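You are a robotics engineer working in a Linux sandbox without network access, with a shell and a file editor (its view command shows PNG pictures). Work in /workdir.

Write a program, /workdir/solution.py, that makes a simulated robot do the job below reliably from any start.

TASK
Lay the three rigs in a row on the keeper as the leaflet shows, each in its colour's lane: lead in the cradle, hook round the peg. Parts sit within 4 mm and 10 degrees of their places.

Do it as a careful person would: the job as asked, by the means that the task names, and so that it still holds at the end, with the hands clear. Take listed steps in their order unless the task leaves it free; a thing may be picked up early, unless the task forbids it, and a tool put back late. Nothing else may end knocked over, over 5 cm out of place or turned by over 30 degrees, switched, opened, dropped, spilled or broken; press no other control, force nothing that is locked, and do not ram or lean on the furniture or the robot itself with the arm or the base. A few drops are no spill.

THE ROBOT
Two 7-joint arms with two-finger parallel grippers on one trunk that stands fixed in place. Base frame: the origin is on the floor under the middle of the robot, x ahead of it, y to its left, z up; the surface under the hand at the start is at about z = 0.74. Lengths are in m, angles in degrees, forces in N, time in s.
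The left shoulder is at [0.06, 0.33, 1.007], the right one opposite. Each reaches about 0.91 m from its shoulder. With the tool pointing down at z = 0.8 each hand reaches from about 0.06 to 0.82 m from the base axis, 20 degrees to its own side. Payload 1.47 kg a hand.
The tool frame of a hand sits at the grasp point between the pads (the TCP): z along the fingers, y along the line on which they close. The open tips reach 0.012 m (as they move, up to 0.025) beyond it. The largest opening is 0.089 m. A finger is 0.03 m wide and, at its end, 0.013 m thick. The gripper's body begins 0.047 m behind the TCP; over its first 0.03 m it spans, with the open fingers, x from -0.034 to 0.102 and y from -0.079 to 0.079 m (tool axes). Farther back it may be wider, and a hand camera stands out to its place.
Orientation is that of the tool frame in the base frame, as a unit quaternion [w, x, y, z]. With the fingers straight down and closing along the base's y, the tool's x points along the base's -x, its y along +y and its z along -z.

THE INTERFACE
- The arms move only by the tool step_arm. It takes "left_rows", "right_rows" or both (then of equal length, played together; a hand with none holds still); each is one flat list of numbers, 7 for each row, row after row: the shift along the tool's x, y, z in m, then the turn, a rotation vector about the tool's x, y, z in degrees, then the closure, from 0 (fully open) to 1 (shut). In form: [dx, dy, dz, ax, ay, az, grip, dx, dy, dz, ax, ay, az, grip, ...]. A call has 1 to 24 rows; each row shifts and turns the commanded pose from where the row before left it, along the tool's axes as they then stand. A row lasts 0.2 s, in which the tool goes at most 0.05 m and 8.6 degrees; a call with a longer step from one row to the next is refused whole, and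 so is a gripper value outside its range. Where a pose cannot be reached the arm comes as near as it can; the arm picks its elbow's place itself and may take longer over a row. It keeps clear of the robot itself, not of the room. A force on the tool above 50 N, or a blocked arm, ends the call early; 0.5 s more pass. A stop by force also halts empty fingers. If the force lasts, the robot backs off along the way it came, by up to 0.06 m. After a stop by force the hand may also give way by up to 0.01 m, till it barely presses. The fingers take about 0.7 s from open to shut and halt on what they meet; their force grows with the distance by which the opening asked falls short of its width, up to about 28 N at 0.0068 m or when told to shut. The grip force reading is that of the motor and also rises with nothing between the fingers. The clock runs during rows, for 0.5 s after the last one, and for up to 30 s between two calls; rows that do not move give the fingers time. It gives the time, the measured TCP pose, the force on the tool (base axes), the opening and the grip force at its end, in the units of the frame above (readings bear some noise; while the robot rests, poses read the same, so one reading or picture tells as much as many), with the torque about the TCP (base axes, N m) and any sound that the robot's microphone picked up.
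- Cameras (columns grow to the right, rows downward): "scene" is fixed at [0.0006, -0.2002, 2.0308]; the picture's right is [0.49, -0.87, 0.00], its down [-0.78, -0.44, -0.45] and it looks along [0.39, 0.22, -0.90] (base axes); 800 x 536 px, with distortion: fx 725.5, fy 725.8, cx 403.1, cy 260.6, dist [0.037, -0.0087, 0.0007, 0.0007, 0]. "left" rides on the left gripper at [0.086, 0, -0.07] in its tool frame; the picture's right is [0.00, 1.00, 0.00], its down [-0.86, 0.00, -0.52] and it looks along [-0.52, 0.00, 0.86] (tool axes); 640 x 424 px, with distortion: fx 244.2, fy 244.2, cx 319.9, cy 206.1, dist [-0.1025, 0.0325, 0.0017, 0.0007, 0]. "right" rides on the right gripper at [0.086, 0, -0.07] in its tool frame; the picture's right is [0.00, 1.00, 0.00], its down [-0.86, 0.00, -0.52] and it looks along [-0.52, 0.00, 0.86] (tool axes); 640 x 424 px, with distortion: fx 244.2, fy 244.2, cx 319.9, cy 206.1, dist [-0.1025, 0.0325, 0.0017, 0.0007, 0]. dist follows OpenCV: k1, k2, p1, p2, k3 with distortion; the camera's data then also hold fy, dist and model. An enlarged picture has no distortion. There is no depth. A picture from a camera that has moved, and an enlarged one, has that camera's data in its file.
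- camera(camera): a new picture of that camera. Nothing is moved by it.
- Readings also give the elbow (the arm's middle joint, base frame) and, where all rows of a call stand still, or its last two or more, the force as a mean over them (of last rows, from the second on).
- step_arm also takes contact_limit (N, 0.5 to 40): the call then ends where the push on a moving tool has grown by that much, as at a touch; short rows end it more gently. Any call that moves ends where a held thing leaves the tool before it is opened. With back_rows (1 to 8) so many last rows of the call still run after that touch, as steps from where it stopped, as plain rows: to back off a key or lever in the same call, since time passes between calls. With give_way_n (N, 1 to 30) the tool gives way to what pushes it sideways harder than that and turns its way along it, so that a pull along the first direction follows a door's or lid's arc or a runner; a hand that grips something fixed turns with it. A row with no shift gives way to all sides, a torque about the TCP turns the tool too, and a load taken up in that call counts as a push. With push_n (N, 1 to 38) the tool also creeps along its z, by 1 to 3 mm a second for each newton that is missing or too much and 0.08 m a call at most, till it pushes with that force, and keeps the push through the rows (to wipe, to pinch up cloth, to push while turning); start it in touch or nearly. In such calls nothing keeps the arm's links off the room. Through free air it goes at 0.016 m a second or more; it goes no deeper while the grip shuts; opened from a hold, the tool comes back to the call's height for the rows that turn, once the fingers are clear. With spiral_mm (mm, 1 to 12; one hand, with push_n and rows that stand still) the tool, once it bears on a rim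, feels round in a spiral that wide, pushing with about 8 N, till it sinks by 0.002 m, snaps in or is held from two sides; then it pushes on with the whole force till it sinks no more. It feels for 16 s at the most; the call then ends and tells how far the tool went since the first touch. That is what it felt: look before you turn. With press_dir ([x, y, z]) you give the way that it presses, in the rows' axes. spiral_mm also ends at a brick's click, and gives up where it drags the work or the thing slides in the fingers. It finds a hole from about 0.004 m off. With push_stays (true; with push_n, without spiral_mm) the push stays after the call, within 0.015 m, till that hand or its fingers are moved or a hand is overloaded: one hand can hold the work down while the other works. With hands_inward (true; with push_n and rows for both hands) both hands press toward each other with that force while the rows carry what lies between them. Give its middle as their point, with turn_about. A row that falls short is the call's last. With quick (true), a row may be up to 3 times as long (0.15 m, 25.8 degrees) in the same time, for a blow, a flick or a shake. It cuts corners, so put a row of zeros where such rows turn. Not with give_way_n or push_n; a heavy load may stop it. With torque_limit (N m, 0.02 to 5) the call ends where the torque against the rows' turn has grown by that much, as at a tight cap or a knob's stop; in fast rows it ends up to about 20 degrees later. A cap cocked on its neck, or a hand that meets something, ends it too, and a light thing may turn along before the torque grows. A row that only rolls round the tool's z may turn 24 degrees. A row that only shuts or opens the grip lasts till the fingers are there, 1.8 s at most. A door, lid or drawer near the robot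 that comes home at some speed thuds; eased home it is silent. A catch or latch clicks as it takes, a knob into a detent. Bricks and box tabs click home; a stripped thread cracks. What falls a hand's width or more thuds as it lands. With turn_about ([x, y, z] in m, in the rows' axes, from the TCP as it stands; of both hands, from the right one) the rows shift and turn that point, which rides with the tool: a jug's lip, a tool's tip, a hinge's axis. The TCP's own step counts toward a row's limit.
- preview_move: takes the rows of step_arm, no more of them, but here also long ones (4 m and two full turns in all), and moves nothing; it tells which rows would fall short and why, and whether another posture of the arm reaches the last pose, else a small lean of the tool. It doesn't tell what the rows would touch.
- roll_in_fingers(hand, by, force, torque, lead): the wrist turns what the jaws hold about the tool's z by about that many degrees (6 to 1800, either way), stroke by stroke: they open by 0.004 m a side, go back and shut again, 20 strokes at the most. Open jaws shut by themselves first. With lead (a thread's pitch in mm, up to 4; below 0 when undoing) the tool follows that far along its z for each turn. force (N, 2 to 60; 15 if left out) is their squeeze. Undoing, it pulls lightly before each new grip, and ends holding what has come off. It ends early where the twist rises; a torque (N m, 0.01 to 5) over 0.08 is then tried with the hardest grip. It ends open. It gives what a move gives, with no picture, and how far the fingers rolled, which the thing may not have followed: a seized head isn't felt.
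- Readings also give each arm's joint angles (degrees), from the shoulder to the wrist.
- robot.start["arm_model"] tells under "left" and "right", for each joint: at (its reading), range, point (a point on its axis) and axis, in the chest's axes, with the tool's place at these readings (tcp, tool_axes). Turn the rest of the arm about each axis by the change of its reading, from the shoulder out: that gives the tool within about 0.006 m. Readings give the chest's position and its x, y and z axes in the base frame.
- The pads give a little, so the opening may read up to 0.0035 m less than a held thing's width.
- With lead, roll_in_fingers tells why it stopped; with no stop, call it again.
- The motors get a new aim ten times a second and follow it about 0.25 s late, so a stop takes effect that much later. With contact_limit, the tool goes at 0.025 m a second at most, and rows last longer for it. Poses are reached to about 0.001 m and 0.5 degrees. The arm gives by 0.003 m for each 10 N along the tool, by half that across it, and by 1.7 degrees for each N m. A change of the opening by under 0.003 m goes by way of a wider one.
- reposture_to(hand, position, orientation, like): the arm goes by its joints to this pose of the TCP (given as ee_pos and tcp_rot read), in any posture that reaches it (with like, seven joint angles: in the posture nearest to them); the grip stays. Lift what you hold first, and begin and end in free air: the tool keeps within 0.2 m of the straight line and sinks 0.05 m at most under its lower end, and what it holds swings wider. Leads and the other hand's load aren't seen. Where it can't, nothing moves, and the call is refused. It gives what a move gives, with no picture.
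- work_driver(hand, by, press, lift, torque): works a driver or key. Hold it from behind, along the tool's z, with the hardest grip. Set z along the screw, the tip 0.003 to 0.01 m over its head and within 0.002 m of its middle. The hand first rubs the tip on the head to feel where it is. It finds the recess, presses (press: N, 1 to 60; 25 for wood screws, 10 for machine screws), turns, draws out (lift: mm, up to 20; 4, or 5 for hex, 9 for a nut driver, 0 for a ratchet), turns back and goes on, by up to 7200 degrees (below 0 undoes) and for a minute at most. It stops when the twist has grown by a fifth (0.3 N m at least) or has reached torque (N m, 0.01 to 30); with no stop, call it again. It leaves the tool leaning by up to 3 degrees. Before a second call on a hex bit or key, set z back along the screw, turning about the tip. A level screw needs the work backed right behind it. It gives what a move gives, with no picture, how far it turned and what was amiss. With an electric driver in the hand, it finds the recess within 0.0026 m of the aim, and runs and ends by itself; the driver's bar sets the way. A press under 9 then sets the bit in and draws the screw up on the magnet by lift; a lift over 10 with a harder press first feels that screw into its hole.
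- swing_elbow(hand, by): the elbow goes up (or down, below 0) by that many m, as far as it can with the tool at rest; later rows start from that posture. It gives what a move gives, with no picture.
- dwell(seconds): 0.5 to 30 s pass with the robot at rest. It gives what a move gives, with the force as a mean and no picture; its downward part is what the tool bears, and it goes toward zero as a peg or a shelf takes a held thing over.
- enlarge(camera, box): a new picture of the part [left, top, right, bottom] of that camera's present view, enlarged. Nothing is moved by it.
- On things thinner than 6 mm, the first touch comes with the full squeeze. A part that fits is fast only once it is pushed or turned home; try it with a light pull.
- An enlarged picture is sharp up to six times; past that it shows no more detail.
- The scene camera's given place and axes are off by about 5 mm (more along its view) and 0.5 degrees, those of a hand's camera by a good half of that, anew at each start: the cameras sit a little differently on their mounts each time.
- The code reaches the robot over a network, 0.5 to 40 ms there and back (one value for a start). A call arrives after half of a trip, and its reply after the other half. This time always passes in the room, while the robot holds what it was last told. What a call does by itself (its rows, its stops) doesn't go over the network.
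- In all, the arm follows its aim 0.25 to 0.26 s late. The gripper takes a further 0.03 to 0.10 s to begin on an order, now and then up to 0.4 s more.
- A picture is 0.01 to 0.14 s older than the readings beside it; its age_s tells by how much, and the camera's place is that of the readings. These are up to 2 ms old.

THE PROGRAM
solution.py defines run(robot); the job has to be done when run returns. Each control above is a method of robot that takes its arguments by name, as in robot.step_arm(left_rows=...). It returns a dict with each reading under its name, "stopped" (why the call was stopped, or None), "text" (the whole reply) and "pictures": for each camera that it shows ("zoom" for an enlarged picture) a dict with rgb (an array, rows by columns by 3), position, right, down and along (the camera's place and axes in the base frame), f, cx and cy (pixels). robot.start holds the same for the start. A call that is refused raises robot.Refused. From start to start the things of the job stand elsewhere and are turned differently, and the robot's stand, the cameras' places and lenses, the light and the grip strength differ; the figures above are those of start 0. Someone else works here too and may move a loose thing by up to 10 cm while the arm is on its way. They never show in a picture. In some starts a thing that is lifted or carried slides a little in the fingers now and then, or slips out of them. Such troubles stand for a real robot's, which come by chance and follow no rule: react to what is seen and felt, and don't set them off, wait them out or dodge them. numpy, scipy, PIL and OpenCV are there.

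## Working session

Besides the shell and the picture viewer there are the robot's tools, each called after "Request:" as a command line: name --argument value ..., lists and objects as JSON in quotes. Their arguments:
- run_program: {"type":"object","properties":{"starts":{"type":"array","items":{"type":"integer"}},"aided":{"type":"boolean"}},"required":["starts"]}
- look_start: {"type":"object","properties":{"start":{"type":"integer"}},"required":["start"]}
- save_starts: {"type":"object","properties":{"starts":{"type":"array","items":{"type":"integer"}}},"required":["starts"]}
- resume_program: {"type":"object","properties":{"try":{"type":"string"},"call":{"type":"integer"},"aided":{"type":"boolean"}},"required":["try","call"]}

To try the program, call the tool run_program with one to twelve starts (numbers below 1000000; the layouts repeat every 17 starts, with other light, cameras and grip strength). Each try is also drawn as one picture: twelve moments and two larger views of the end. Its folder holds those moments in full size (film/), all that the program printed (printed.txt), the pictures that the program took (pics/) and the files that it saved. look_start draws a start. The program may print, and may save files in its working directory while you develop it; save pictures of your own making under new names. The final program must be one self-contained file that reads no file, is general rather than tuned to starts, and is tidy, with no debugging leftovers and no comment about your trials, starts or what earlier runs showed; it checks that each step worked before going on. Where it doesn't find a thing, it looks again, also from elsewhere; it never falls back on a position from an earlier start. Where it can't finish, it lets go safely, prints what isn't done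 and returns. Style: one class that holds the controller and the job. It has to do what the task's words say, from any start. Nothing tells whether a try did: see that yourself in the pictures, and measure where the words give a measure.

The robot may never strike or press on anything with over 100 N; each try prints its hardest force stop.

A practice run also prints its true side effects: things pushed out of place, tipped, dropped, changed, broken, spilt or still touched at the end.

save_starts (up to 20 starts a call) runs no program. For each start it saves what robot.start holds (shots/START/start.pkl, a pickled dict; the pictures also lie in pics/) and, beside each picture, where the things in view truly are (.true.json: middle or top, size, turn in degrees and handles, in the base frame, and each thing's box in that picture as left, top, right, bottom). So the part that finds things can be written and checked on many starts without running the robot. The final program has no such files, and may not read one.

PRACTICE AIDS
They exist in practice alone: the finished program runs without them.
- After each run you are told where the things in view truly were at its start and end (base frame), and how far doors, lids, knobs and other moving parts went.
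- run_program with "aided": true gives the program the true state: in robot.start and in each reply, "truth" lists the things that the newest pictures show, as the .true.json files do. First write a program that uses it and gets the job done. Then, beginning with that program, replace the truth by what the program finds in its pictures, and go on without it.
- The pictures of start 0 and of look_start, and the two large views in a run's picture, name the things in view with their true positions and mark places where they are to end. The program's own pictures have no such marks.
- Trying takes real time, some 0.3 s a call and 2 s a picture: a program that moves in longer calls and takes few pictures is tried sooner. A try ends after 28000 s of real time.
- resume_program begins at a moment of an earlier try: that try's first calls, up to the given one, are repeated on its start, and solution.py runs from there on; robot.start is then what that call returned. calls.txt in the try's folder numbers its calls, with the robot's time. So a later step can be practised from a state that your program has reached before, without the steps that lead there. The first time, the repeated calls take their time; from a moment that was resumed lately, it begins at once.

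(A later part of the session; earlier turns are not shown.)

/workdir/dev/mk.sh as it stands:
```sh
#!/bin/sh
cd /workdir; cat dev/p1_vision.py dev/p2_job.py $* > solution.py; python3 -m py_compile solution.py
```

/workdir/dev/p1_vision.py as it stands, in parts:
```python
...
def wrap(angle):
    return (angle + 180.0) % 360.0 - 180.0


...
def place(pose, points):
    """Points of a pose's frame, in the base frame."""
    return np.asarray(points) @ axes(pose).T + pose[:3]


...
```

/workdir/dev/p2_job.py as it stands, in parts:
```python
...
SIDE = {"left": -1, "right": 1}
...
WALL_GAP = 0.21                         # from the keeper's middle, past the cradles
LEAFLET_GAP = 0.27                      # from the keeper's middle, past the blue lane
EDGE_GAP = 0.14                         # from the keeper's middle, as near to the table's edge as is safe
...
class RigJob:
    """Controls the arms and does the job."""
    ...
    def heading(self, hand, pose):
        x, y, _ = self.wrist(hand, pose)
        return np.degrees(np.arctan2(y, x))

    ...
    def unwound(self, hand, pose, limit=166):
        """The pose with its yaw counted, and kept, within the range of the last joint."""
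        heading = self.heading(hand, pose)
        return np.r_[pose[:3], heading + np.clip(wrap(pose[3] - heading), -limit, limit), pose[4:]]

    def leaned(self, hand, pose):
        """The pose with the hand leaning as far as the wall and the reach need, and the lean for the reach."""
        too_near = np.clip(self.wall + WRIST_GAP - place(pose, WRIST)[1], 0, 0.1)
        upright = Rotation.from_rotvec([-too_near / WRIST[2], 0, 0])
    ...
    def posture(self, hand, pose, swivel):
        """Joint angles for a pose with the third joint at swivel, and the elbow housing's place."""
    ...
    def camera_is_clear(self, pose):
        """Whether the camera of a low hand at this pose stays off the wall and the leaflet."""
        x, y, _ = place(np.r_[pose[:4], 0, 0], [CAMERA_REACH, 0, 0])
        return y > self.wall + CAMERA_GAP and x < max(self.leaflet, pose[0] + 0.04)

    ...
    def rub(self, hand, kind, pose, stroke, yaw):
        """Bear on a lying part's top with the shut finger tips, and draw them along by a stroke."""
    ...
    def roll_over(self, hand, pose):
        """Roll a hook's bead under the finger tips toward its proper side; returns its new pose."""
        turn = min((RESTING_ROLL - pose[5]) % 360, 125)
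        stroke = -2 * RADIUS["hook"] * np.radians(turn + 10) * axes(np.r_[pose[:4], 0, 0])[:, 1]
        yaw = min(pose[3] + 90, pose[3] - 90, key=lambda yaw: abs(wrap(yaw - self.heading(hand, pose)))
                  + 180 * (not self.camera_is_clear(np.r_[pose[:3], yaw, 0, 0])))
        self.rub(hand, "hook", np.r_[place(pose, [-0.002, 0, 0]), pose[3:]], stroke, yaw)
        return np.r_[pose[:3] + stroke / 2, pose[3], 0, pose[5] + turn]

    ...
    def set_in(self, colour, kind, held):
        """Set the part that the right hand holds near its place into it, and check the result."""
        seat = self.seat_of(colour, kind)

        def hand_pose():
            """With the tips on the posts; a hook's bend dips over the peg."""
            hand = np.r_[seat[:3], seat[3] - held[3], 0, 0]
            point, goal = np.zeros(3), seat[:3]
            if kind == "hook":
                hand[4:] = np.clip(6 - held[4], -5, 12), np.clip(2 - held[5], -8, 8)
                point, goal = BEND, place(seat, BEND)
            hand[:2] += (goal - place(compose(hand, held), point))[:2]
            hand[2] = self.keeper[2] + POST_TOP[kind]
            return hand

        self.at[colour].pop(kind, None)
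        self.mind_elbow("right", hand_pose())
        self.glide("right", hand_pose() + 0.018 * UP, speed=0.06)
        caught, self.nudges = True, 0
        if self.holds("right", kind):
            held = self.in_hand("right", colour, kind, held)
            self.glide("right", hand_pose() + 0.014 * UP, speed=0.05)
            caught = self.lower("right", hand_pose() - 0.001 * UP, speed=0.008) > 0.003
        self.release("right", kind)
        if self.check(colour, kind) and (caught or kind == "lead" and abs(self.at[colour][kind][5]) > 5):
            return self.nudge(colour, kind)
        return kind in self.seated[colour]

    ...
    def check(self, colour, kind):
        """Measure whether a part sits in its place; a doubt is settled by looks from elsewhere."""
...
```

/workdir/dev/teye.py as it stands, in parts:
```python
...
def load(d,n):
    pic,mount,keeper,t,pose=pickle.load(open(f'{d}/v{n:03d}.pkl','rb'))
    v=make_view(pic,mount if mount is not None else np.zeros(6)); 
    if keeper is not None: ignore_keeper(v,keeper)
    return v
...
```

Request:
run_program --starts '[0,1,2,4,5,6,7,8,9,11,12,16]' --aided true

```text
start 0: the program ran to its end; ended at 997 s after 619 calls; force stops 0; side effects: none; picture: runs/039_start0/film.png
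truly, at the start (base frame, m): red beaded hook middle [0.518, 0.141, 0.754], turned 152.0 degrees; red lead weight middle [0.601, 0.083, 0.757], turned 146.0 degrees; yellow beaded hook middle [0.383, 0.306, 0.745], turned 51.0 degrees; yellow lead weight middle [0.532, 0.302, 0.748], turned 0.0 degrees; blue beaded hook middle [0.408, 0.132, 0.754], turned 141.0 degrees; blue lead weight middle [0.456, 0.037, 0.757], turned 64.0 degrees; blue rig braid middle [0.45, 0.097, 0.75]; yellow rig braid middle [0.471, 0.315, 0.741]; red rig braid middle [0.557, 0.109, 0.75]; rig parts board middle [0.52, 0.075, 0.747], turned -90.0 degrees; rig keeper middle [0.51, -0.28, 0.753], turned -90.0 degrees
truly, at the end (base frame, m): red beaded hook middle [0.657, -0.118, 0.753], turned -138.0 degrees; red lead weight middle [0.652, -0.368, 0.748], turned -55.0 degrees; yellow beaded hook middle [0.383, 0.306, 0.745], turned 51.0 degrees; yellow lead weight middle [0.532, 0.302, 0.748], turned 0.0 degrees; blue beaded hook middle [0.408, 0.132, 0.754], turned 141.0 degrees; blue lead weight middle [0.456, 0.037, 0.757], turned 64.0 degrees; red rig braid middle [0.638, -0.247, 0.742]; rig leaflet middle [0.801, -0.089, 0.873], turned -85.0 degrees; rig keeper middle [0.51, -0.28, 0.753], turned -90.0 degrees; rig parts board middle [0.52, 0.075, 0.747], turned -90.0 degrees; blue rig braid middle [0.45, 0.097, 0.75]; yellow rig braid middle [0.471, 0.315, 0.741]
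t 997.0 pics 95 {'red': [], 'yellow': [], 'blue': []}

start 1: the program ran to its end; ended at 994 s after 607 calls; force stops 0; side effects: none; picture: runs/039_start1/film.png
truly, at the start (base frame, m): red beaded hook middle [0.484, 0.247, 0.745], turned -12.0 degrees; red lead weight middle [0.713, 0.177, 0.748], turned -44.0 degrees; yellow beaded hook middle [0.352, 0.096, 0.755], turned -16.0 degrees; yellow lead weight middle [0.558, 0.215, 0.749], turned 16.0 degrees; blue beaded hook middle [0.5, -0.087, 0.754], turned 24.0 degrees; blue lead weight middle [0.362, -0.012, 0.748], turned -128.0 degrees; rig keeper middle [0.51, -0.33, 0.753], turned -90.0 degrees; rig leaflet middle [0.796, -0.262, 0.873], turned -85.0 degrees; blue rig braid middle [0.461, -0.032, 0.75]; rig parts board middle [0.52, 0.025, 0.747], turned -90.0 degrees
truly, at the end (base frame, m): red beaded hook middle [0.664, -0.172, 0.753], turned -118.0 degrees; red lead weight middle [0.663, -0.404, 0.748], turned -40.0 degrees; yellow beaded hook middle [0.352, 0.096, 0.755], turned -17.0 degrees; yellow lead weight middle [0.554, 0.206, 0.748], turned 31.0 degrees; blue beaded hook middle [0.5, -0.087, 0.754], turned 20.0 degrees; blue lead weight middle [0.362, -0.012, 0.748], turned -128.0 degrees; red rig braid middle [0.636, -0.291, 0.741]; rig leaflet middle [0.818, -0.26, 0.873], turned -88.0 degrees; rig keeper middle [0.51, -0.33, 0.753], turned -90.0 degrees; blue rig braid middle [0.461, -0.033, 0.75]; rig parts board middle [0.52, 0.025, 0.747], turned -90.0 degrees; yellow rig braid middle [0.459, 0.149, 0.748]
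t 994.0 pics 95 {'red': [], 'yellow': [], 'blue': []}

start 2: the program ran to its end; ended at 1073 s after 634 calls; force stops 0; side effects: none; picture: runs/039_start2/film.png
truly, at the start (base frame, m): red beaded hook middle [0.513, -0.115, 0.751], turned 146.0 degrees; red lead weight middle [0.558, 0.07, 0.748], turned -164.0 degrees; yellow beaded hook middle [0.35, 0.03, 0.754], turned -2.0 degrees; yellow lead weight middle [0.357, -0.115, 0.757], turned 31.0 degrees; blue beaded hook middle [0.562, 0.144, 0.745], turned 179.0 degrees; blue lead weight middle [0.525, -0.027, 0.748], turned 74.0 degrees; yellow rig braid middle [0.36, -0.059, 0.75]; blue rig braid middle [0.52, 0.052, 0.743]; rig parts board middle [0.372, 0.002, 0.747], turned -93.0 degrees; red rig braid middle [0.526, -0.002, 0.747]; rig leaflet middle [0.719, -0.201, 0.873], turned -90.0 degrees; rig keeper middle [0.36, -0.38, 0.753], turned -90.0 degrees
truly, at the end (base frame, m): red beaded hook middle [0.542, -0.205, 0.745], turned -79.0 degrees; red lead weight middle [0.507, -0.456, 0.748], turned -50.0 degrees; yellow beaded hook middle [0.35, 0.03, 0.754], turned -2.0 degrees; yellow lead weight middle [0.357, -0.115, 0.757], turned 31.0 degrees; blue beaded hook middle [0.591, 0.153, 0.745], turned -162.0 degrees; blue lead weight middle [0.525, -0.027, 0.748], turned 74.0 degrees; red rig braid middle [0.516, -0.339, 0.743]; rig leaflet middle [0.719, -0.201, 0.873], turned -90.0 degrees; rig keeper middle [0.36, -0.38, 0.753], turned -90.0 degrees; yellow rig braid middle [0.36, -0.059, 0.75]; blue rig braid middle [0.535, 0.051, 0.744]; rig parts board middle [0.372, 0.002, 0.747], turned -93.0 degrees
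t 1073.0 pics 93 {'red': [], 'yellow': [], 'blue': []}

start 4: the program ran to its end; ended at 1033 s after 651 calls; force stops 0; side effects: none; picture: runs/039_start4/film.png
truly, at the start (base frame, m): red beaded hook middle [0.52, 0.117, 0.749], turned -33.0 degrees; red lead weight middle [0.555, -0.035, 0.748], turned 16.0 degrees; yellow beaded hook middle [0.214, 0.14, 0.749], turned 173.0 degrees; yellow lead weight middle [0.349, 0.251, 0.748], turned -8.0 degrees; blue beaded hook middle [0.303, 0.165, 0.754], turned -94.0 degrees; blue lead weight middle [0.354, 0.071, 0.758], turned -131.0 degrees; blue rig braid middle [0.352, 0.1, 0.751]; rig parts board middle [0.37, 0.075, 0.747], turned -90.0 degrees; rig keeper middle [0.36, -0.28, 0.753], turned -90.0 degrees; red rig braid middle [0.505, 0.031, 0.749]; yellow rig braid middle [0.255, 0.203, 0.747]; rig leaflet middle [0.735, -0.094, 0.873], turned -95.0 degrees
truly, at the end (base frame, m): red beaded hook middle [0.499, -0.137, 0.756], turned -108.0 degrees; red lead weight middle [0.506, -0.358, 0.748], turned -54.0 degrees; yellow beaded hook middle [0.214, 0.14, 0.749], turned 173.0 degrees; yellow lead weight middle [0.349, 0.251, 0.748], turned -8.0 degrees; blue beaded hook middle [0.303, 0.165, 0.754], turned -94.0 degrees; blue lead weight middle [0.354, 0.071, 0.758], turned -131.0 degrees; red rig braid middle [0.505, -0.244, 0.742]; rig keeper middle [0.36, -0.28, 0.753], turned -90.0 degrees; rig leaflet middle [0.735, -0.094, 0.873], turned -95.0 degrees; rig parts board middle [0.37, 0.075, 0.747], turned -90.0 degrees; blue rig braid middle [0.351, 0.099, 0.75]; yellow rig braid middle [0.255, 0.203, 0.747]
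A part has slipped from the fingers.
t 1032.5 pics 99 {'red': [], 'yellow': [], 'blue': []}

start 5: the program ran to its end; ended at 995 s after 612 calls; force stops 0; side effects: none; picture: runs/039_start5/film.png
truly, at the start (base frame, m): red beaded hook middle [0.378, 0.147, 0.754], turned 139.0 degrees; red lead weight middle [0.451, 0.034, 0.757], turned 177.0 degrees; yellow beaded hook middle [0.349, 0.243, 0.745], turned 1.0 degrees; yellow lead weight middle [0.526, 0.132, 0.748], turned -119.0 degrees; blue beaded hook middle [0.287, 0.153, 0.754], turned 73.0 degrees; blue lead weight middle [0.354, 0.017, 0.758], turned 129.0 degrees; rig parts board middle [0.339, 0.065, 0.747], turned -89.0 degrees; red rig braid middle [0.409, 0.095, 0.75]; blue rig braid middle [0.334, 0.087, 0.75]; yellow rig braid middle [0.466, 0.207, 0.743]; rig leaflet middle [0.722, -0.117, 0.873], turned -98.0 degrees; rig keeper middle [0.36, -0.33, 0.753], turned -90.0 degrees
truly, at the end (base frame, m): red beaded hook middle [0.508, -0.179, 0.756], turned -121.0 degrees; red lead weight middle [0.502, -0.418, 0.748], turned -69.0 degrees; yellow beaded hook middle [0.349, 0.243, 0.745], turned 1.0 degrees; yellow lead weight middle [0.526, 0.132, 0.748], turned -119.0 degrees; blue beaded hook middle [0.286, 0.153, 0.754], turned 73.0 degrees; blue lead weight middle [0.354, 0.017, 0.758], turned 129.0 degrees; red rig braid middle [0.5, -0.3, 0.741]; rig keeper middle [0.36, -0.33, 0.753], turned -90.0 degrees; rig leaflet middle [0.722, -0.117, 0.873], turned -98.0 degrees; rig parts board middle [0.339, 0.065, 0.747], turned -89.0 degrees; blue rig braid middle [0.335, 0.087, 0.75]; yellow rig braid middle [0.466, 0.207, 0.743]
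t 995.0 pics 95 {'red': [], 'yellow': [], 'blue': []}

start 6: the program ran to its end; ended at 1053 s after 664 calls; force stops 0; side effects: none; picture: runs/039_start6/film.png
truly, at the start (base frame, m): red beaded hook middle [0.6, 0.012, 0.745], turned 135.0 degrees; red lead weight middle [0.559, 0.136, 0.748], turned 29.0 degrees; yellow beaded hook middle [0.269, 0.207, 0.756], turned -86.0 degrees; yellow lead weight middle [0.285, 0.093, 0.758], turned 11.0 degrees; blue beaded hook middle [0.385, 0.104, 0.754], turned 151.0 degrees; blue lead weight middle [0.306, 0.041, 0.757], turned -64.0 degrees; rig keeper middle [0.36, -0.28, 0.753], turned -90.0 degrees; blue rig braid middle [0.36, 0.078, 0.75]; rig parts board middle [0.357, 0.096, 0.747], turned -93.0 degrees; rig leaflet middle [0.747, -0.111, 0.873], turned -95.0 degrees; yellow rig braid middle [0.273, 0.109, 0.75]; red rig braid middle [0.566, 0.074, 0.741]
truly, at the end (base frame, m): red beaded hook middle [0.499, -0.174, 0.745], turned 120.0 degrees; red lead weight middle [0.505, -0.281, 0.748], turned -103.0 degrees; yellow beaded hook middle [0.269, 0.207, 0.756], turned -86.0 degrees; yellow lead weight middle [0.285, 0.093, 0.758], turned 11.0 degrees; blue beaded hook middle [0.385, 0.104, 0.754], turned 151.0 degrees; blue lead weight middle [0.306, 0.041, 0.757], turned -64.0 degrees; red rig braid middle [0.508, -0.192, 0.743]; rig keeper middle [0.36, -0.28, 0.753], turned -90.0 degrees; rig leaflet middle [0.747, -0.111, 0.873], turned -95.0 degrees; blue rig braid middle [0.36, 0.078, 0.75]; rig parts board middle [0.357, 0.096, 0.747], turned -93.0 degrees; yellow rig braid middle [0.273, 0.109, 0.75]
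t 1053.4 pics 83 {'red': [], 'yellow': [], 'blue': []}

start 7: the program ran to its end; ended at 981 s after 610 calls; force stops 0; side effects: none; picture: runs/039_start7/film.png
truly, at the start (base frame, m): red beaded hook middle [0.541, 0.171, 0.754], turned -140.0 degrees; red lead weight middle [0.596, 0.085, 0.757], turned -20.0 degrees; yellow beaded hook middle [0.342, 0.203, 0.745], turned 134.0 degrees; yellow lead weight middle [0.439, 0.095, 0.757], turned -145.0 degrees; blue beaded hook middle [0.464, 0.178, 0.754], turned -36.0 degrees; blue lead weight middle [0.46, 0.04, 0.757], turned -151.0 degrees; rig keeper middle [0.51, -0.28, 0.753], turned -90.0 degrees; yellow rig braid middle [0.385, 0.159, 0.745]; blue rig braid middle [0.51, 0.097, 0.75]; rig parts board middle [0.539, 0.097, 0.747], turned -91.0 degrees; red rig braid middle [0.558, 0.11, 0.75]
truly, at the end (base frame, m): red beaded hook middle [0.666, -0.131, 0.753], turned -95.0 degrees; red lead weight middle [0.653, -0.358, 0.748], turned -38.0 degrees; yellow beaded hook middle [0.342, 0.203, 0.745], turned 134.0 degrees; yellow lead weight middle [0.439, 0.095, 0.757], turned -145.0 degrees; blue beaded hook middle [0.463, 0.178, 0.754], turned -42.0 degrees; blue lead weight middle [0.46, 0.04, 0.757], turned -151.0 degrees; red rig braid middle [0.652, -0.255, 0.741]; rig keeper middle [0.51, -0.28, 0.753], turned -90.0 degrees; rig leaflet middle [0.901, -0.118, 0.873], turned -86.0 degrees; rig parts board middle [0.539, 0.097, 0.747], turned -91.0 degrees; blue rig braid middle [0.509, 0.096, 0.75]; yellow rig braid middle [0.385, 0.159, 0.745]
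t 981.1 pics 95 {'red': [], 'yellow': [], 'blue': []}

start 8: the program ran to its end; ended at 1030 s after 620 calls; force stops 0; side effects: none; picture: runs/039_start8/film.png
truly, at the start (base frame, m): red beaded hook middle [0.467, 0.138, 0.754], turned 157.0 degrees; red lead weight middle [0.547, 0.087, 0.757], turned -61.0 degrees; yellow beaded hook middle [0.632, 0.215, 0.745], turned 125.0 degrees; yellow lead weight middle [0.479, 0.2, 0.757], turned -168.0 degrees; blue beaded hook middle [0.385, 0.203, 0.754], turned 77.0 degrees; blue lead weight middle [0.449, 0.069, 0.757], turned 4.0 degrees; yellow rig braid middle [0.565, 0.216, 0.748]; blue rig braid middle [0.423, 0.15, 0.75]; red rig braid middle [0.501, 0.112, 0.75]; rig parts board middle [0.47, 0.101, 0.747], turned -83.0 degrees; rig keeper middle [0.46, -0.28, 0.753], turned -90.0 degrees
truly, at the end (base frame, m): red beaded hook middle [0.59, -0.134, 0.753], turned -98.0 degrees; red lead weight middle [0.611, -0.364, 0.748], turned -72.0 degrees; yellow beaded hook middle [0.632, 0.215, 0.745], turned 125.0 degrees; yellow lead weight middle [0.479, 0.2, 0.757], turned -168.0 degrees; blue beaded hook middle [0.385, 0.201, 0.754], turned 67.0 degrees; blue lead weight middle [0.449, 0.069, 0.757], turned 4.0 degrees; red rig braid middle [0.613, -0.247, 0.741]; rig keeper middle [0.46, -0.28, 0.753], turned -90.0 degrees; rig leaflet middle [0.842, -0.146, 0.873], turned -96.0 degrees; rig parts board middle [0.47, 0.101, 0.747], turned -83.0 degrees; blue rig braid middle [0.425, 0.151, 0.75]; yellow rig braid middle [0.565, 0.216, 0.748]
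t 1030.1 pics 95 {'red': [], 'yellow': [], 'blue': []}

start 9: the program ran to its end; ended at 1035 s after 640 calls; force stops 0; side effects: none; picture: runs/039_start9/film.png
truly, at the start (base frame, m): red beaded hook middle [0.527, 0.146, 0.754], turned 140.0 degrees; red lead weight middle [0.601, 0.033, 0.757], turned 166.0 degrees; yellow beaded hook middle [0.413, 0.154, 0.745], turned -108.0 degrees; yellow lead weight middle [0.395, 0.012, 0.748], turned 139.0 degrees; blue beaded hook middle [0.57, 0.263, 0.745], turned -77.0 degrees; blue lead weight middle [0.607, 0.132, 0.757], turned 180.0 degrees; yellow rig braid middle [0.423, 0.062, 0.745]; rig parts board middle [0.579, 0.045, 0.747], turned -94.0 degrees; red rig braid middle [0.558, 0.092, 0.75]; rig keeper middle [0.51, -0.33, 0.753], turned -90.0 degrees; blue rig braid middle [0.574, 0.149, 0.75]
truly, at the end (base frame, m): red beaded hook middle [0.629, -0.204, 0.752], turned -93.0 degrees; red lead weight middle [0.661, -0.336, 0.748], turned -98.0 degrees; yellow beaded hook middle [0.413, 0.154, 0.745], turned -108.0 degrees; yellow lead weight middle [0.395, 0.012, 0.748], turned 139.0 degrees; blue beaded hook middle [0.57, 0.263, 0.745], turned -77.0 degrees; blue lead weight middle [0.607, 0.132, 0.757], turned 180.0 degrees; red rig braid middle [0.662, -0.237, 0.741]; rig keeper middle [0.51, -0.33, 0.753], turned -90.0 degrees; rig leaflet middle [0.889, -0.12, 0.873], turned -83.0 degrees; rig parts board middle [0.579, 0.045, 0.747], turned -94.0 degrees; yellow rig braid middle [0.423, 0.062, 0.745]; blue rig braid middle [0.574, 0.149, 0.75]
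t 1035.1 pics 95 {'red': [], 'yellow': [], 'blue': []}

start 11: the program ran to its end; ended at 1052 s after 643 calls; force stops 0; side effects: none; picture: runs/039_start11/film.png
truly, at the start (base frame, m): red beaded hook middle [0.567, 0.1, 0.753], turned -155.0 degrees; red lead weight middle [0.479, -0.115, 0.757], turned -43.0 degrees; yellow beaded hook middle [0.25, 0.07, 0.75], turned 86.0 degrees; yellow lead weight middle [0.287, -0.073, 0.757], turned 174.0 degrees; blue beaded hook middle [0.289, 0.038, 0.754], turned 140.0 degrees; blue lead weight middle [0.352, 0.016, 0.757], turned 92.0 degrees; red rig braid middle [0.497, -0.004, 0.751]; rig parts board middle [0.401, 0.018, 0.747], turned -88.0 degrees; rig keeper middle [0.36, -0.33, 0.753], turned -90.0 degrees; yellow rig braid middle [0.298, 0.017, 0.75]; blue rig braid middle [0.327, 0.046, 0.75]; rig leaflet middle [0.716, -0.256, 0.873], turned -93.0 degrees
truly, at the end (base frame, m): red beaded hook middle [0.524, -0.192, 0.745], turned -87.0 degrees; red lead weight middle [0.502, -0.384, 0.748], turned -36.0 degrees; yellow beaded hook middle [0.25, 0.07, 0.75], turned 85.0 degrees; yellow lead weight middle [0.287, -0.074, 0.757], turned 174.0 degrees; blue beaded hook middle [0.289, 0.038, 0.754], turned 139.0 degrees; blue lead weight middle [0.352, 0.016, 0.757], turned 92.0 degrees; red rig braid middle [0.499, -0.285, 0.741]; rig leaflet middle [0.716, -0.256, 0.873], turned -93.0 degrees; rig keeper middle [0.36, -0.33, 0.753], turned -90.0 degrees; rig parts board middle [0.401, 0.018, 0.747], turned -88.0 degrees; yellow rig braid middle [0.298, 0.017, 0.75]; blue rig braid middle [0.327, 0.046, 0.75]
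t 1051.9 pics 95 {'red': [], 'yellow': [], 'blue': []}

start 12: the program ran to its end; ended at 984 s after 614 calls; force stops 0; side effects: none; picture: runs/039_start12/film.png
truly, at the start (base frame, m): red beaded hook middle [0.562, -0.046, 0.75], turned -146.0 degrees; red lead weight middle [0.418, -0.006, 0.757], turned -41.0 degrees; yellow beaded hook middle [0.377, 0.189, 0.754], turned 96.0 degrees; yellow lead weight middle [0.422, 0.039, 0.757], turned -164.0 degrees; blue beaded hook middle [0.36, 0.166, 0.754], turned -72.0 degrees; blue lead weight middle [0.355, 0.038, 0.757], turned 14.0 degrees; yellow rig braid middle [0.401, 0.132, 0.75]; rig parts board middle [0.425, 0.117, 0.747], turned -93.0 degrees; blue rig braid middle [0.342, 0.082, 0.754]; red rig braid middle [0.486, 0.005, 0.75]; rig keeper middle [0.41, -0.28, 0.753], turned -90.0 degrees
truly, at the end (base frame, m): red beaded hook middle [0.581, -0.137, 0.745], turned -124.0 degrees; red lead weight middle [0.552, -0.364, 0.748], turned -52.0 degrees; yellow beaded hook middle [0.377, 0.189, 0.754], turned 95.0 degrees; yellow lead weight middle [0.422, 0.039, 0.757], turned -164.0 degrees; blue beaded hook middle [0.36, 0.167, 0.754], turned -74.0 degrees; blue lead weight middle [0.355, 0.038, 0.757], turned 14.0 degrees; red rig braid middle [0.547, -0.25, 0.741]; rig leaflet middle [0.772, -0.124, 0.873], turned -80.0 degrees; rig keeper middle [0.41, -0.28, 0.753], turned -90.0 degrees; rig parts board middle [0.425, 0.117, 0.747], turned -93.0 degrees; blue rig braid middle [0.342, 0.082, 0.753]; yellow rig braid middle [0.401, 0.132, 0.75]
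t 984.0 pics 95 {'red': [], 'yellow': [], 'blue': []}

start 16: the program ran to its end; ended at 1009 s after 626 calls; force stops 0; side effects: none; picture: runs/039_start16/film.png
truly, at the start (base frame, m): red beaded hook middle [0.381, 0.148, 0.754], turned 153.0 degrees; red lead weight middle [0.448, 0.037, 0.757], turned -93.0 degrees; yellow beaded hook middle [0.398, 0.21, 0.75], turned 120.0 degrees; yellow lead weight middle [0.503, 0.062, 0.753], turned -27.0 degrees; blue beaded hook middle [0.261, 0.09, 0.754], turned 121.0 degrees; blue lead weight middle [0.31, -0.012, 0.757], turned 156.0 degrees; yellow rig braid middle [0.428, 0.154, 0.748]; red rig braid middle [0.396, 0.094, 0.75]; rig keeper middle [0.36, -0.33, 0.753], turned -90.0 degrees; rig parts board middle [0.351, 0.023, 0.747], turned -91.0 degrees; blue rig braid middle [0.314, 0.066, 0.75]; rig leaflet middle [0.731, -0.232, 0.873], turned -99.0 degrees
truly, at the end (base frame, m): red beaded hook middle [0.484, -0.188, 0.745], turned -84.0 degrees; red lead weight middle [0.511, -0.411, 0.748], turned -101.0 degrees; yellow beaded hook middle [0.399, 0.21, 0.749], turned 121.0 degrees; yellow lead weight middle [0.503, 0.063, 0.753], turned -27.0 degrees; blue beaded hook middle [0.261, 0.09, 0.754], turned 120.0 degrees; blue lead weight middle [0.31, -0.012, 0.757], turned 156.0 degrees; red rig braid middle [0.512, -0.297, 0.741]; rig keeper middle [0.36, -0.33, 0.753], turned -90.0 degrees; rig leaflet middle [0.731, -0.232, 0.873], turned -99.0 degrees; rig parts board middle [0.351, 0.023, 0.747], turned -91.0 degrees; blue rig braid middle [0.314, 0.066, 0.75]; yellow rig braid middle [0.428, 0.153, 0.748]
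t 1009.0 pics 97 {'red': [], 'yellow': [], 'blue': []}
```

```bash
cd /workdir; cat > dev/t_roll.py <<'EOF'
import glob,re,collections,sys
S=collections.defaultdict(collections.Counter)
for f in sorted(glob.glob(f'runs/{sys.argv[1]}_start*/log.txt')):
    L=[l for l in open(f) if re.search(r' (ROLL|STATE|RES|RESET)',l)]
    for i,l in enumerate(L):
        m=re.search(r'ROLL (\d) (\d+) (-?\d+) \| (.*) \| (.*)',l)
        if not m: continue
        v,r,turn=int(m[1]),int(m[2]),int(m[3]); c=S[v,'full' if (150<r<180 and turn>0 or r<30 and turn<0) else 'part']; c['n']+=1
        if m[4]!='None' or m[5]!='None': c['stop']+=1; print(f[5:16],l.strip()[:200])
        n=re.search(r'STATE (\d+)',L[i+1]) if i+1<len(L) else None
        if n:
            a=int(n[1]); goal=14 if turn>0 else 166
            d=abs((a-goal+180)%360-180)
            c['done' if d<22 else 'same' if abs((a-r+180)%360-180)<20 else 'mid']+=1
for k in sorted(S): print(k,dict(S[k]))
EOF
python3 dev/t_roll.py 039; python3 - <<'EOF'
import pickle,glob
last=None
for f in sorted(glob.glob('/workdir/runs/039_start1/v*.pkl')):
    pic,m,k,t,hp=pickle.load(open(f,'rb'))
    for x in t:
        if 'leaflet' in x['name'] and x['centre']!=last: last=x['centre']; print(f[-8:],x)
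EOF
grep -E "ROLL|follow right" runs/039_start1/log.txt | sed -E 's/ +/ /g' | grep -v ROLL | awk '{print $1,$9,$10,$12}' | tr '\n' ';' | cut -c1-2500
```

```text
039_start8/ 771.0  ROLL 2 20 -125 | stopped in row 14 (right hand): the arm was blocked (forearm on something outside); the commanded pose is now the measured one | None
(0, 'full') {'n': 86, 'done': 38, 'mid': 47, 'same': 1}
(0, 'part') {'n': 66, 'done': 65, 'mid': 1}
(1, 'full') {'n': 104, 'mid': 52, 'done': 52}
(1, 'part') {'n': 47, 'done': 45, 'mid': 1}
(2, 'full') {'n': 94, 'mid': 60, 'done': 27, 'stop': 1}
(2, 'part') {'n': 52, 'done': 43, 'mid': 7}
v001.pkl {'name': 'rig leaflet', 'centre': [0.796, -0.262, 0.873], 'size': [0.42, 0.193, 0.265], 'yaw': -85.0, 'tilt': 0, 'foot_top_z': [0.74, 1.005]}
v016.pkl {'name': 'rig leaflet', 'centre': [0.803, -0.262, 0.873], 'size': [0.42, 0.193, 0.265], 'yaw': -86.0, 'tilt': 0, 'foot_top_z': [0.74, 1.005]}
v028.pkl {'name': 'rig leaflet', 'centre': [0.806, -0.261, 0.873], 'size': [0.42, 0.193, 0.265], 'yaw': -87.0, 'tilt': 0, 'foot_top_z': [0.74, 1.005]}
v032.pkl {'name': 'rig leaflet', 'centre': [0.808, -0.261, 0.873], 'size': [0.42, 0.193, 0.265], 'yaw': -87.0, 'tilt': 0, 'foot_top_z': [0.74, 1.005]}
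v058.pkl {'name': 'rig leaflet', 'centre': [0.816, -0.26, 0.873], 'size': [0.42, 0.193, 0.265], 'yaw': -88.0, 'tilt': 0, 'foot_top_z': [0.74, 1.005]}
v086.pkl {'name': 'rig leaflet', 'centre': [0.818, -0.26, 0.873], 'size': [0.42, 0.193, 0.265], 'yaw': -88.0, 'tilt': 0, 'foot_top_z': [0.74, 1.005]}
89.2 [0.6599 -0.2165 84.7;105.4 [0.6657 -0.2230 169.9;127.6 [0.6342 -0.2209 -3.6;148.7 [0.6672 -0.2190 170.1;170.8 [0.6250 -0.2110 -11.3;175.7 -0.3 0.0] [-1.3;192.3 [0.6653 -0.2213 -13.4;213.3 [0.6309 -0.2133 12.9;234.0 [0.6692 -0.2026 177.8;255.8 [0.6353 -0.2097 8.5;260.7 -0.3 -0.0] [-0.7;276.3 [0.6671 -0.2010 177.9;298.1 [0.6367 -0.2005 -0.9;319.5 [0.6642 -0.2036 -12.1;341.1 [0.6323 -0.1932 -11.4;362.0 [0.6622 -0.1995 -12.4;383.2 [0.6257 -0.1944 -4.8;404.5 [0.6665 -0.1930 170.8;427.3 [0.6372 -0.1896 -8.3;448.3 [0.6668 -0.1965 171.7;470.1 [0.6336 -0.1878 -8.3;492.1 [0.6624 -0.1893 -36.3;497.0 -0.2 -0.3] [-2.;510.6 [0.6442 -0.1733 53.8;521.4 [0.6614 -0.2170 85.1;541.0 [0.6518 -0.2184 175.6;562.1 [0.6859 -0.2197 170.7;567.0 0.2 -0.1] [-1.5;583.3 [0.6464 -0.2159 -2.7;588.2 -0.0 -0.2] [;605.5 [0.6625 -0.2135 176.6;625.9 [0.6868 -0.2133 174.4;648.1 [0.6528 -0.2142 174.4;669.1 [0.6861 -0.2122 167.1;690.4 [0.6522 -0.2048 169.0;711.5 [0.6846 -0.2159 165.1;716.4 0.1 -0.0] [-1.3;733.2 [0.6469 -0.2001 -8.0;755.5 [0.6634 -0.2026 171.7;775.9 [0.6863 -0.2071 162.2;797.5 [0.6553 -0.1946 163.4;818.8 [0.6840 -0.2043 162.3;840.4 [0.6479 -0.1937 -17.5;861.5 [0.6868 -0.2046 158.2;883.3 [0.6543 -0.1928 -20.9;904.3 [0.6864 -0.2055 161.8;909.2 0.2 0.1] [-1.1;925.6 [0.6544 -0.1920 162.8;946.5 [0.6869 -0.2004 158.9;951.4 0.0 -0.4] [-1.;967.8 [0.6480 -0.1892 -19.2;989.2 [0.6856 -0.2000 152.7;
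```

```bash
cd /workdir; awk '$1>660 && $1<820' runs/039_start8/log.txt | grep -v -E "fit|examine|->" | sed -E 's/ +/ /g' | cut -c1-200; grep -h -E "blocked" runs/03[2-9]*/log.txt | wc -l; grep -E "blocked" runs/03[2-9]*/log.txt | sed -E 's/ +/ /g' | cut -c1-220
```

```text
 664.6 follow right the force on the tool [0.6172 -0.1751 0.7531 -6.9 0.1 0.1] off [-1.2 1.2 3.6] F [0.1, -0.2, 0.6] w 0.0 J3 -0.5 cr 0.000
 669.5 follow right None [0.5844 -0.1716 0.7951 -6.9 -0.2 0.4] off [-1.7 -0.6 -3.1] F [-0.4, 0.1, -0.4] w 0.0 J3 -0.4 cr 0.000
 669.5 ROLL 1 17 -125 | None | None
 678.4 STATE 166 79
 686.5 follow right the force on the tool [0.5780 -0.1653 0.7531 -11.4 -0.3 -0.2] off [-0.1 0.2 3.6] F [0.8, 0.1, 0.2] w 0.0 J3 0.4 cr 0.000
 691.5 ROLL 2 166 125 | None | None
 700.3 STATE 22 94
 709.1 follow right the force on the tool [0.6245 -0.1736 0.7529 -178.6 0.2 -0.3] off [-0.1 -1.7 3.1] F [-0.5, 0.5, -0.4] w 0.0 J3 4.4 cr 0.000
 714.0 ROLL 0 22 -125 | None | None
 722.7 STATE 167 103
 730.2 follow right the force on the tool [0.5869 -0.1750 0.7531 13.4 0.0 0.0] off [ 0.3 -0.2 3.8] F [1.0, 0.3, 0.6] w 0.0 J3 -10.1 cr 0.000
 735.2 follow right None [0.6187 -0.1674 0.7954 13.4 0.0 0.0] off [-1.5 -0.4 -2.7] F [-0.1, 0.1, -0.2] w 0.0 J3 -10.1 cr 0.000
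 735.2 ROLL 1 167 125 | None | None
 744.2 STATE 20 105
 763.3 follow right None [0.6261 -0.1616 0.7686 -177.5 -0.2 -0.0] off [-0.5 -0.4 -0.7] F [0.7, -0.8, 0.4] w 0.0 J3 46.9 cr 0.079
 765.8 follow right the force on the tool [0.6275 -0.1611 0.7529 -177.6 0.2 0.0] off [0.9 0.1 3.6] F [-0.4, 0.3, 0.4] w 0.0 J3 45.6 cr 0.079
 769.4 follow right the arm was blocked (f [0.5942 -0.1604 0.7538 -176.8 0.4 -0.3] off [-1.4 9.2 0.9] F [-0.3, 0.6, -0.7] w 0.0 J3 47.4 cr 0.087
 771.0 follow right None [0.5938 -0.1621 0.7980 -176.9 0.3 -0.2] off [-0.4 -1.7 -0.8] F [0.1, 0.1, -0.9] w 0.0 J3 51.0 cr 0.087
 771.0 ROLL 2 20 -125 | stopped in row 14 (right hand): the arm was blocked (forearm on something outside); the commanded pose is now the measured one | None
 780.7 STATE 279 101
 789.2 follow right the force on the tool [0.6028 -0.1680 0.7529 11.6 -0.1 0.1] off [ 1. -0.4 5.8] F [-0.4, -1.0, 0.5] w 0.0 J3 -9.6 cr 0.000
 793.9 ROLL 0 279 95 | None | None
 803.0 STATE 20 102
 810.1 follow right the force on the tool [0.6262 -0.1638 0.7529 -177.7 0.0 0.0] off [-0.2 0.5 4.1] F [-0.7, -0.5, 0.2] w 0.0 J3 1.3 cr 0.000
 815.0 ROLL 1 20 -125 | None | None
3
runs/034_start108/log.txt: 550.0 follow right the arm was blocked (f [0.3562 -0.2666 0.9689 89.9 -25.9 -0.2] off [ 1.3 -19.7 2.6] F [0.2, 0.0, -0.1] w 0.0889 J3 -13.0 cr 0.077
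runs/039_start8/log.txt: 769.4 follow right the arm was blocked (f [0.5942 -0.1604 0.7538 -176.8 0.4 -0.3] off [-1.4 9.2 0.9] F [-0.3, 0.6, -0.7] w 0.0 J3 47.4 cr 0.087
runs/039_start8/log.txt: 771.0 ROLL 2 20 -125 | stopped in row 14 (right hand): the arm was blocked (forearm on something outside); the commanded pose is now the measured one | None
```

```bash
cd /workdir; ls shots | head -30 | tr '\n' ' '; cat > /tmp/t.py <<'EOF'
import pickle,types,glob
exec(open('/workdir/dev/p1_vision.py').read()+open('/workdir/dev/p2_job.py').read())
np.set_printoptions(precision=1,suppress=True,linewidth=200)
st=pickle.load(open('/workdir/shots/8/start.pkl','rb'))
j=RigJob(types.SimpleNamespace(start=st))
print(j.model['right']['range'])
for p in ([0.6261,-0.1616,0.81],[0.45,-0.17,0.81],[0.33,-0.2,0.81],[0.45,0.1,0.81]):
  for sg in (1,-1):
    pose=np.r_[p,0,0,0]; pose[3]=j.heading('right',pose)+sg*166
    print(p,sg,[(s,round(j.posture('right',pose,s)[0][6] if 1 else 0)) for s in (-30,-15,-10,0,15,30)])
EOF
python3 /tmp/t.py; awk '$2>742 && $2<772' runs/039_start8/calls.txt; grep -c . runs/039_start8/calls.txt
```

```text
0 1 10 11 12 13 14 15 16 2 3 4 5 6 7 8 9 [[-175.0, 175.0], [-116.0, 118.0], [-175.0, 175.0], [-3.0, 181.0], [-175.0, 175.0], [-95.0, 178.0], [-175.0, 175.0]]
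[0.6261, -0.1616, 0.81] 1 [(-30, -179), (-15, -172), (-10, -170), (0, -166), (15, -160), (30, -153)]
[0.6261, -0.1616, 0.81] -1 [(-30, 153), (-15, 160), (-10, 162), (0, 166), (15, 172), (30, 179)]
[0.45, -0.17, 0.81] 1 [(-30, -168), (-15, -167), (-10, -167), (0, -166), (15, -165), (30, -164)]
[0.45, -0.17, 0.81] -1 [(-30, 164), (-15, 165), (-10, 165), (0, 166), (15, 167), (30, 168)]
[0.33, -0.2, 0.81] 1 [(-30, -153), (-15, -160), (-10, -162), (0, -166), (15, -172), (30, -179)]
[0.33, -0.2, 0.81] -1 [(-30, 179), (-15, 172), (-10, 170), (0, 166), (15, 160), (30, 153)]
[0.45, 0.1, 0.81] 1 [(-30, -179), (-15, -172), (-10, -170), (0, -166), (15, -160), (30, -153)]
[0.45, 0.1, 0.81] -1 [(-30, 153), (-15, 160), (-10, 162), (0, 166), (15, 172), (30, 179)]
454 743.3 s step_arm
455 744.2 s step_arm
456 744.2 s enlarge
457 751.4 s reposture_to
458 755.4 s step_arm
459 759.3 s step_arm
460 763.3 s step_arm
461 765.8 s step_arm
462 769.4 s step_arm
463 771.0 s step_arm
620
```

```bash
cd /workdir; grep -E "yellow lead" runs/038_start299/log.txt | grep fit | tail -4 | sed -E 's/ +/ /g'; grep keeper runs/038_start299/log.txt | head -2; python3 - <<'EOF'
# distribution of measured offsets of seated leads in final checks, against truth tilt
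import glob,re,numpy as np
rows=[]
for f in glob.glob('/workdir/runs/03[2458]_start*/log.txt'):
    L=open(f).read().split('\n'); last={}
    for i,l in enumerate(L):
        g=re.search(r'fit \[[\d, ]+\] (\w+) lead \[([^]]*)\].*TRUE \[([^]]*)\] (-?\d+) t(\d+)',l)
        if g: last[g[1]]=g
    for c,g in last.items():
        p=[float(x) for x in g[2].split()]; t=[float(x) for x in g[3].split()]; tilt=int(g[5]); tilt=min(tilt,180-tilt)
        ky=min((-0.28,-0.33,-0.38),key=lambda k:abs(t[1]-k+0.117))
        if abs(t[2]-0.76)<0.003 and abs(t[1]-ky+0.117)<0.006: rows.append((tilt,round((t[1]-ky+0.117)*1000),round((p[1]-ky+0.119)*1000,1),round((p[2]-.76)*1000,1),p[4],p[5],f.split('/')[-2],c))
rows.sort(reverse=True); print(len(rows))
for r in rows[:10]: print(r)
a=np.array([r[:6] for r in rows if r[0]<2]); print(a.mean(0).round(1),a.std(0).round(1),np.abs(a).max(0))
EOF
```

```text
 507.9 fit [60] yellow lead [0.5050 -0.3997 0.7833 89.4 -2.6 5.5] m0.26 w1.00 TRUE [ 0.504 -0.396 0.785] 90 t2
 520.3 fit [61, 62] yellow lead [0.5036 -0.3977 0.7607 89.8 -3.9 0.4] m0.14 w1.00 TRUE [ 0.503 -0.395 0.761] 90 t5
 580.7 fit [68, 69] yellow lead [0.5034 -0.3976 0.7610 89.9 -4.1 0.4] m0.16 w1.00 TRUE [ 0.503 -0.395 0.761] 90 t5
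1203.5 fit [132, 133] yellow lead [0.5034 -0.3977 0.7607 89.8 -3.6 0.4] m0.15 w1.00 TRUE [ 0.503 -0.395 0.761] 90 t4
  28.4   keeper 6 [0.5038 -0.2800 0.7514 -0.1 0.0 0.0] [ 0.3  2.5 -1.6] [-0.21  0.11  0.01] 0.14 [0.51, -0.28, 0.753]
 131.8   follow_keeper .
142
(60, 1, 1.3, 0.5, 0.2, 2.6, '035_start140', 'blue')
(60, 1, 0.4, 0.4, -0.1, -1.7, '035_start112', 'blue')
(60, 1, 0.0, -0.4, 1.9, 2.0, '035_start117', 'blue')
(60, 1, -0.2, 0.5, -0.4, 0.7, '035_start114', 'yellow')
(60, 0, 1.0, 0.4, 0.0, 0.8, '035_start115', 'yellow')
(60, 0, 0.6, 1.0, -0.7, 0.0, '035_start125', 'yellow')
(60, 0, 0.6, 0.3, 2.2, 2.4, '035_start126', 'blue')
(60, 0, 0.3, 0.2, -0.7, -1.2, '035_start115', 'red')
(60, 0, 0.1, -0.1, 0.3, 1.7, '035_start116', 'yellow')
(60, 0, 0.1, -0.2, -0.4, -2.8, '035_start126', 'yellow')
[ 0.  -0.1 -0.3  0.1  0.2 -0.2] [0.  0.6 0.7 0.4 1.  1.8] [0.  1.  2.3 1.6 2.8 3.8]
```

```bash
cd /workdir; cp dev/p2_job.py dev/p2_c12b.py; python3 - <<'EOF'
s=open('dev/p2_job.py').read()
def rep(a,b):
    global s
    assert s.count(a)==1,a
    s=s.replace(a,b)
rep('''        """The pose with its yaw counted, and kept, within the range of the last joint."""
        heading = self.heading(hand, pose)
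        return np.r_[pose[:3], heading + np.clip(wrap(pose[3] - heading), -limit, limit), pose[4:]]
''','''        """The pose with its yaw counted, and kept, within the range of the last joint.

        A yaw midway between that range's ends goes to the end that the joint is nearer to.
        """
        heading, bias = self.heading(hand, pose), -0.06 * SIDE[hand] * self.state[hand + "_joint angles"][6]
        return np.r_[pose[:3], heading + np.clip(wrap(pose[3] - heading - bias) + bias, -limit, limit), pose[4:]]
''')
rep("LEAFLET_GAP = 0.27 ","LEAFLET_GAP = 0.26 ")
rep('''        yaw = min(pose[3] + 90, pose[3] - 90, key=lambda yaw: abs(wrap(yaw - self.heading(hand, pose)))
                  + 180 * (not self.camera_is_clear(np.r_[pose[:3], yaw, 0, 0])))
        self.rub(hand, "hook", np.r_[place(pose, [-0.002, 0, 0]), pose[3:]], stroke, yaw)
''','''        ends = pose[:3] + np.outer([-0.25, 0.75], stroke)
        yaw = min(pose[3] + 90, pose[3] - 90, key=lambda yaw: abs(wrap(yaw - self.heading(hand, pose)))
                  + 180 * (not all(self.camera_is_clear(np.r_[end, yaw, 0, 0]) for end in ends)))
        self.rub(hand, "hook", np.r_[place(pose, [-0.005, 0, 0]), pose[3:]], stroke, yaw)
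''')
rep('''        if self.check(colour, kind) and (caught or kind == "lead" and abs(self.at[colour][kind][5]) > 5):
''','''        if self.check(colour, kind) and (caught or kind == "lead" and any(abs(self.at[colour][kind][4:]) > [3.5, 5])):
''')
open('dev/p2_job.py','w').write(s)
EOF
awk 'length>120' dev/p2_job.py dev/p1_vision.py; dev/mk.sh dev/p3_debug.py; python3 -c "print([(s,s%17) for s in (326,343,360,377,394,341,358,351,350,353,354,346)])"
```

```text
[(326, 3), (343, 3), (360, 3), (377, 3), (394, 3), (341, 1), (358, 1), (351, 11), (350, 10), (353, 13), (354, 14), (346, 6)]
```

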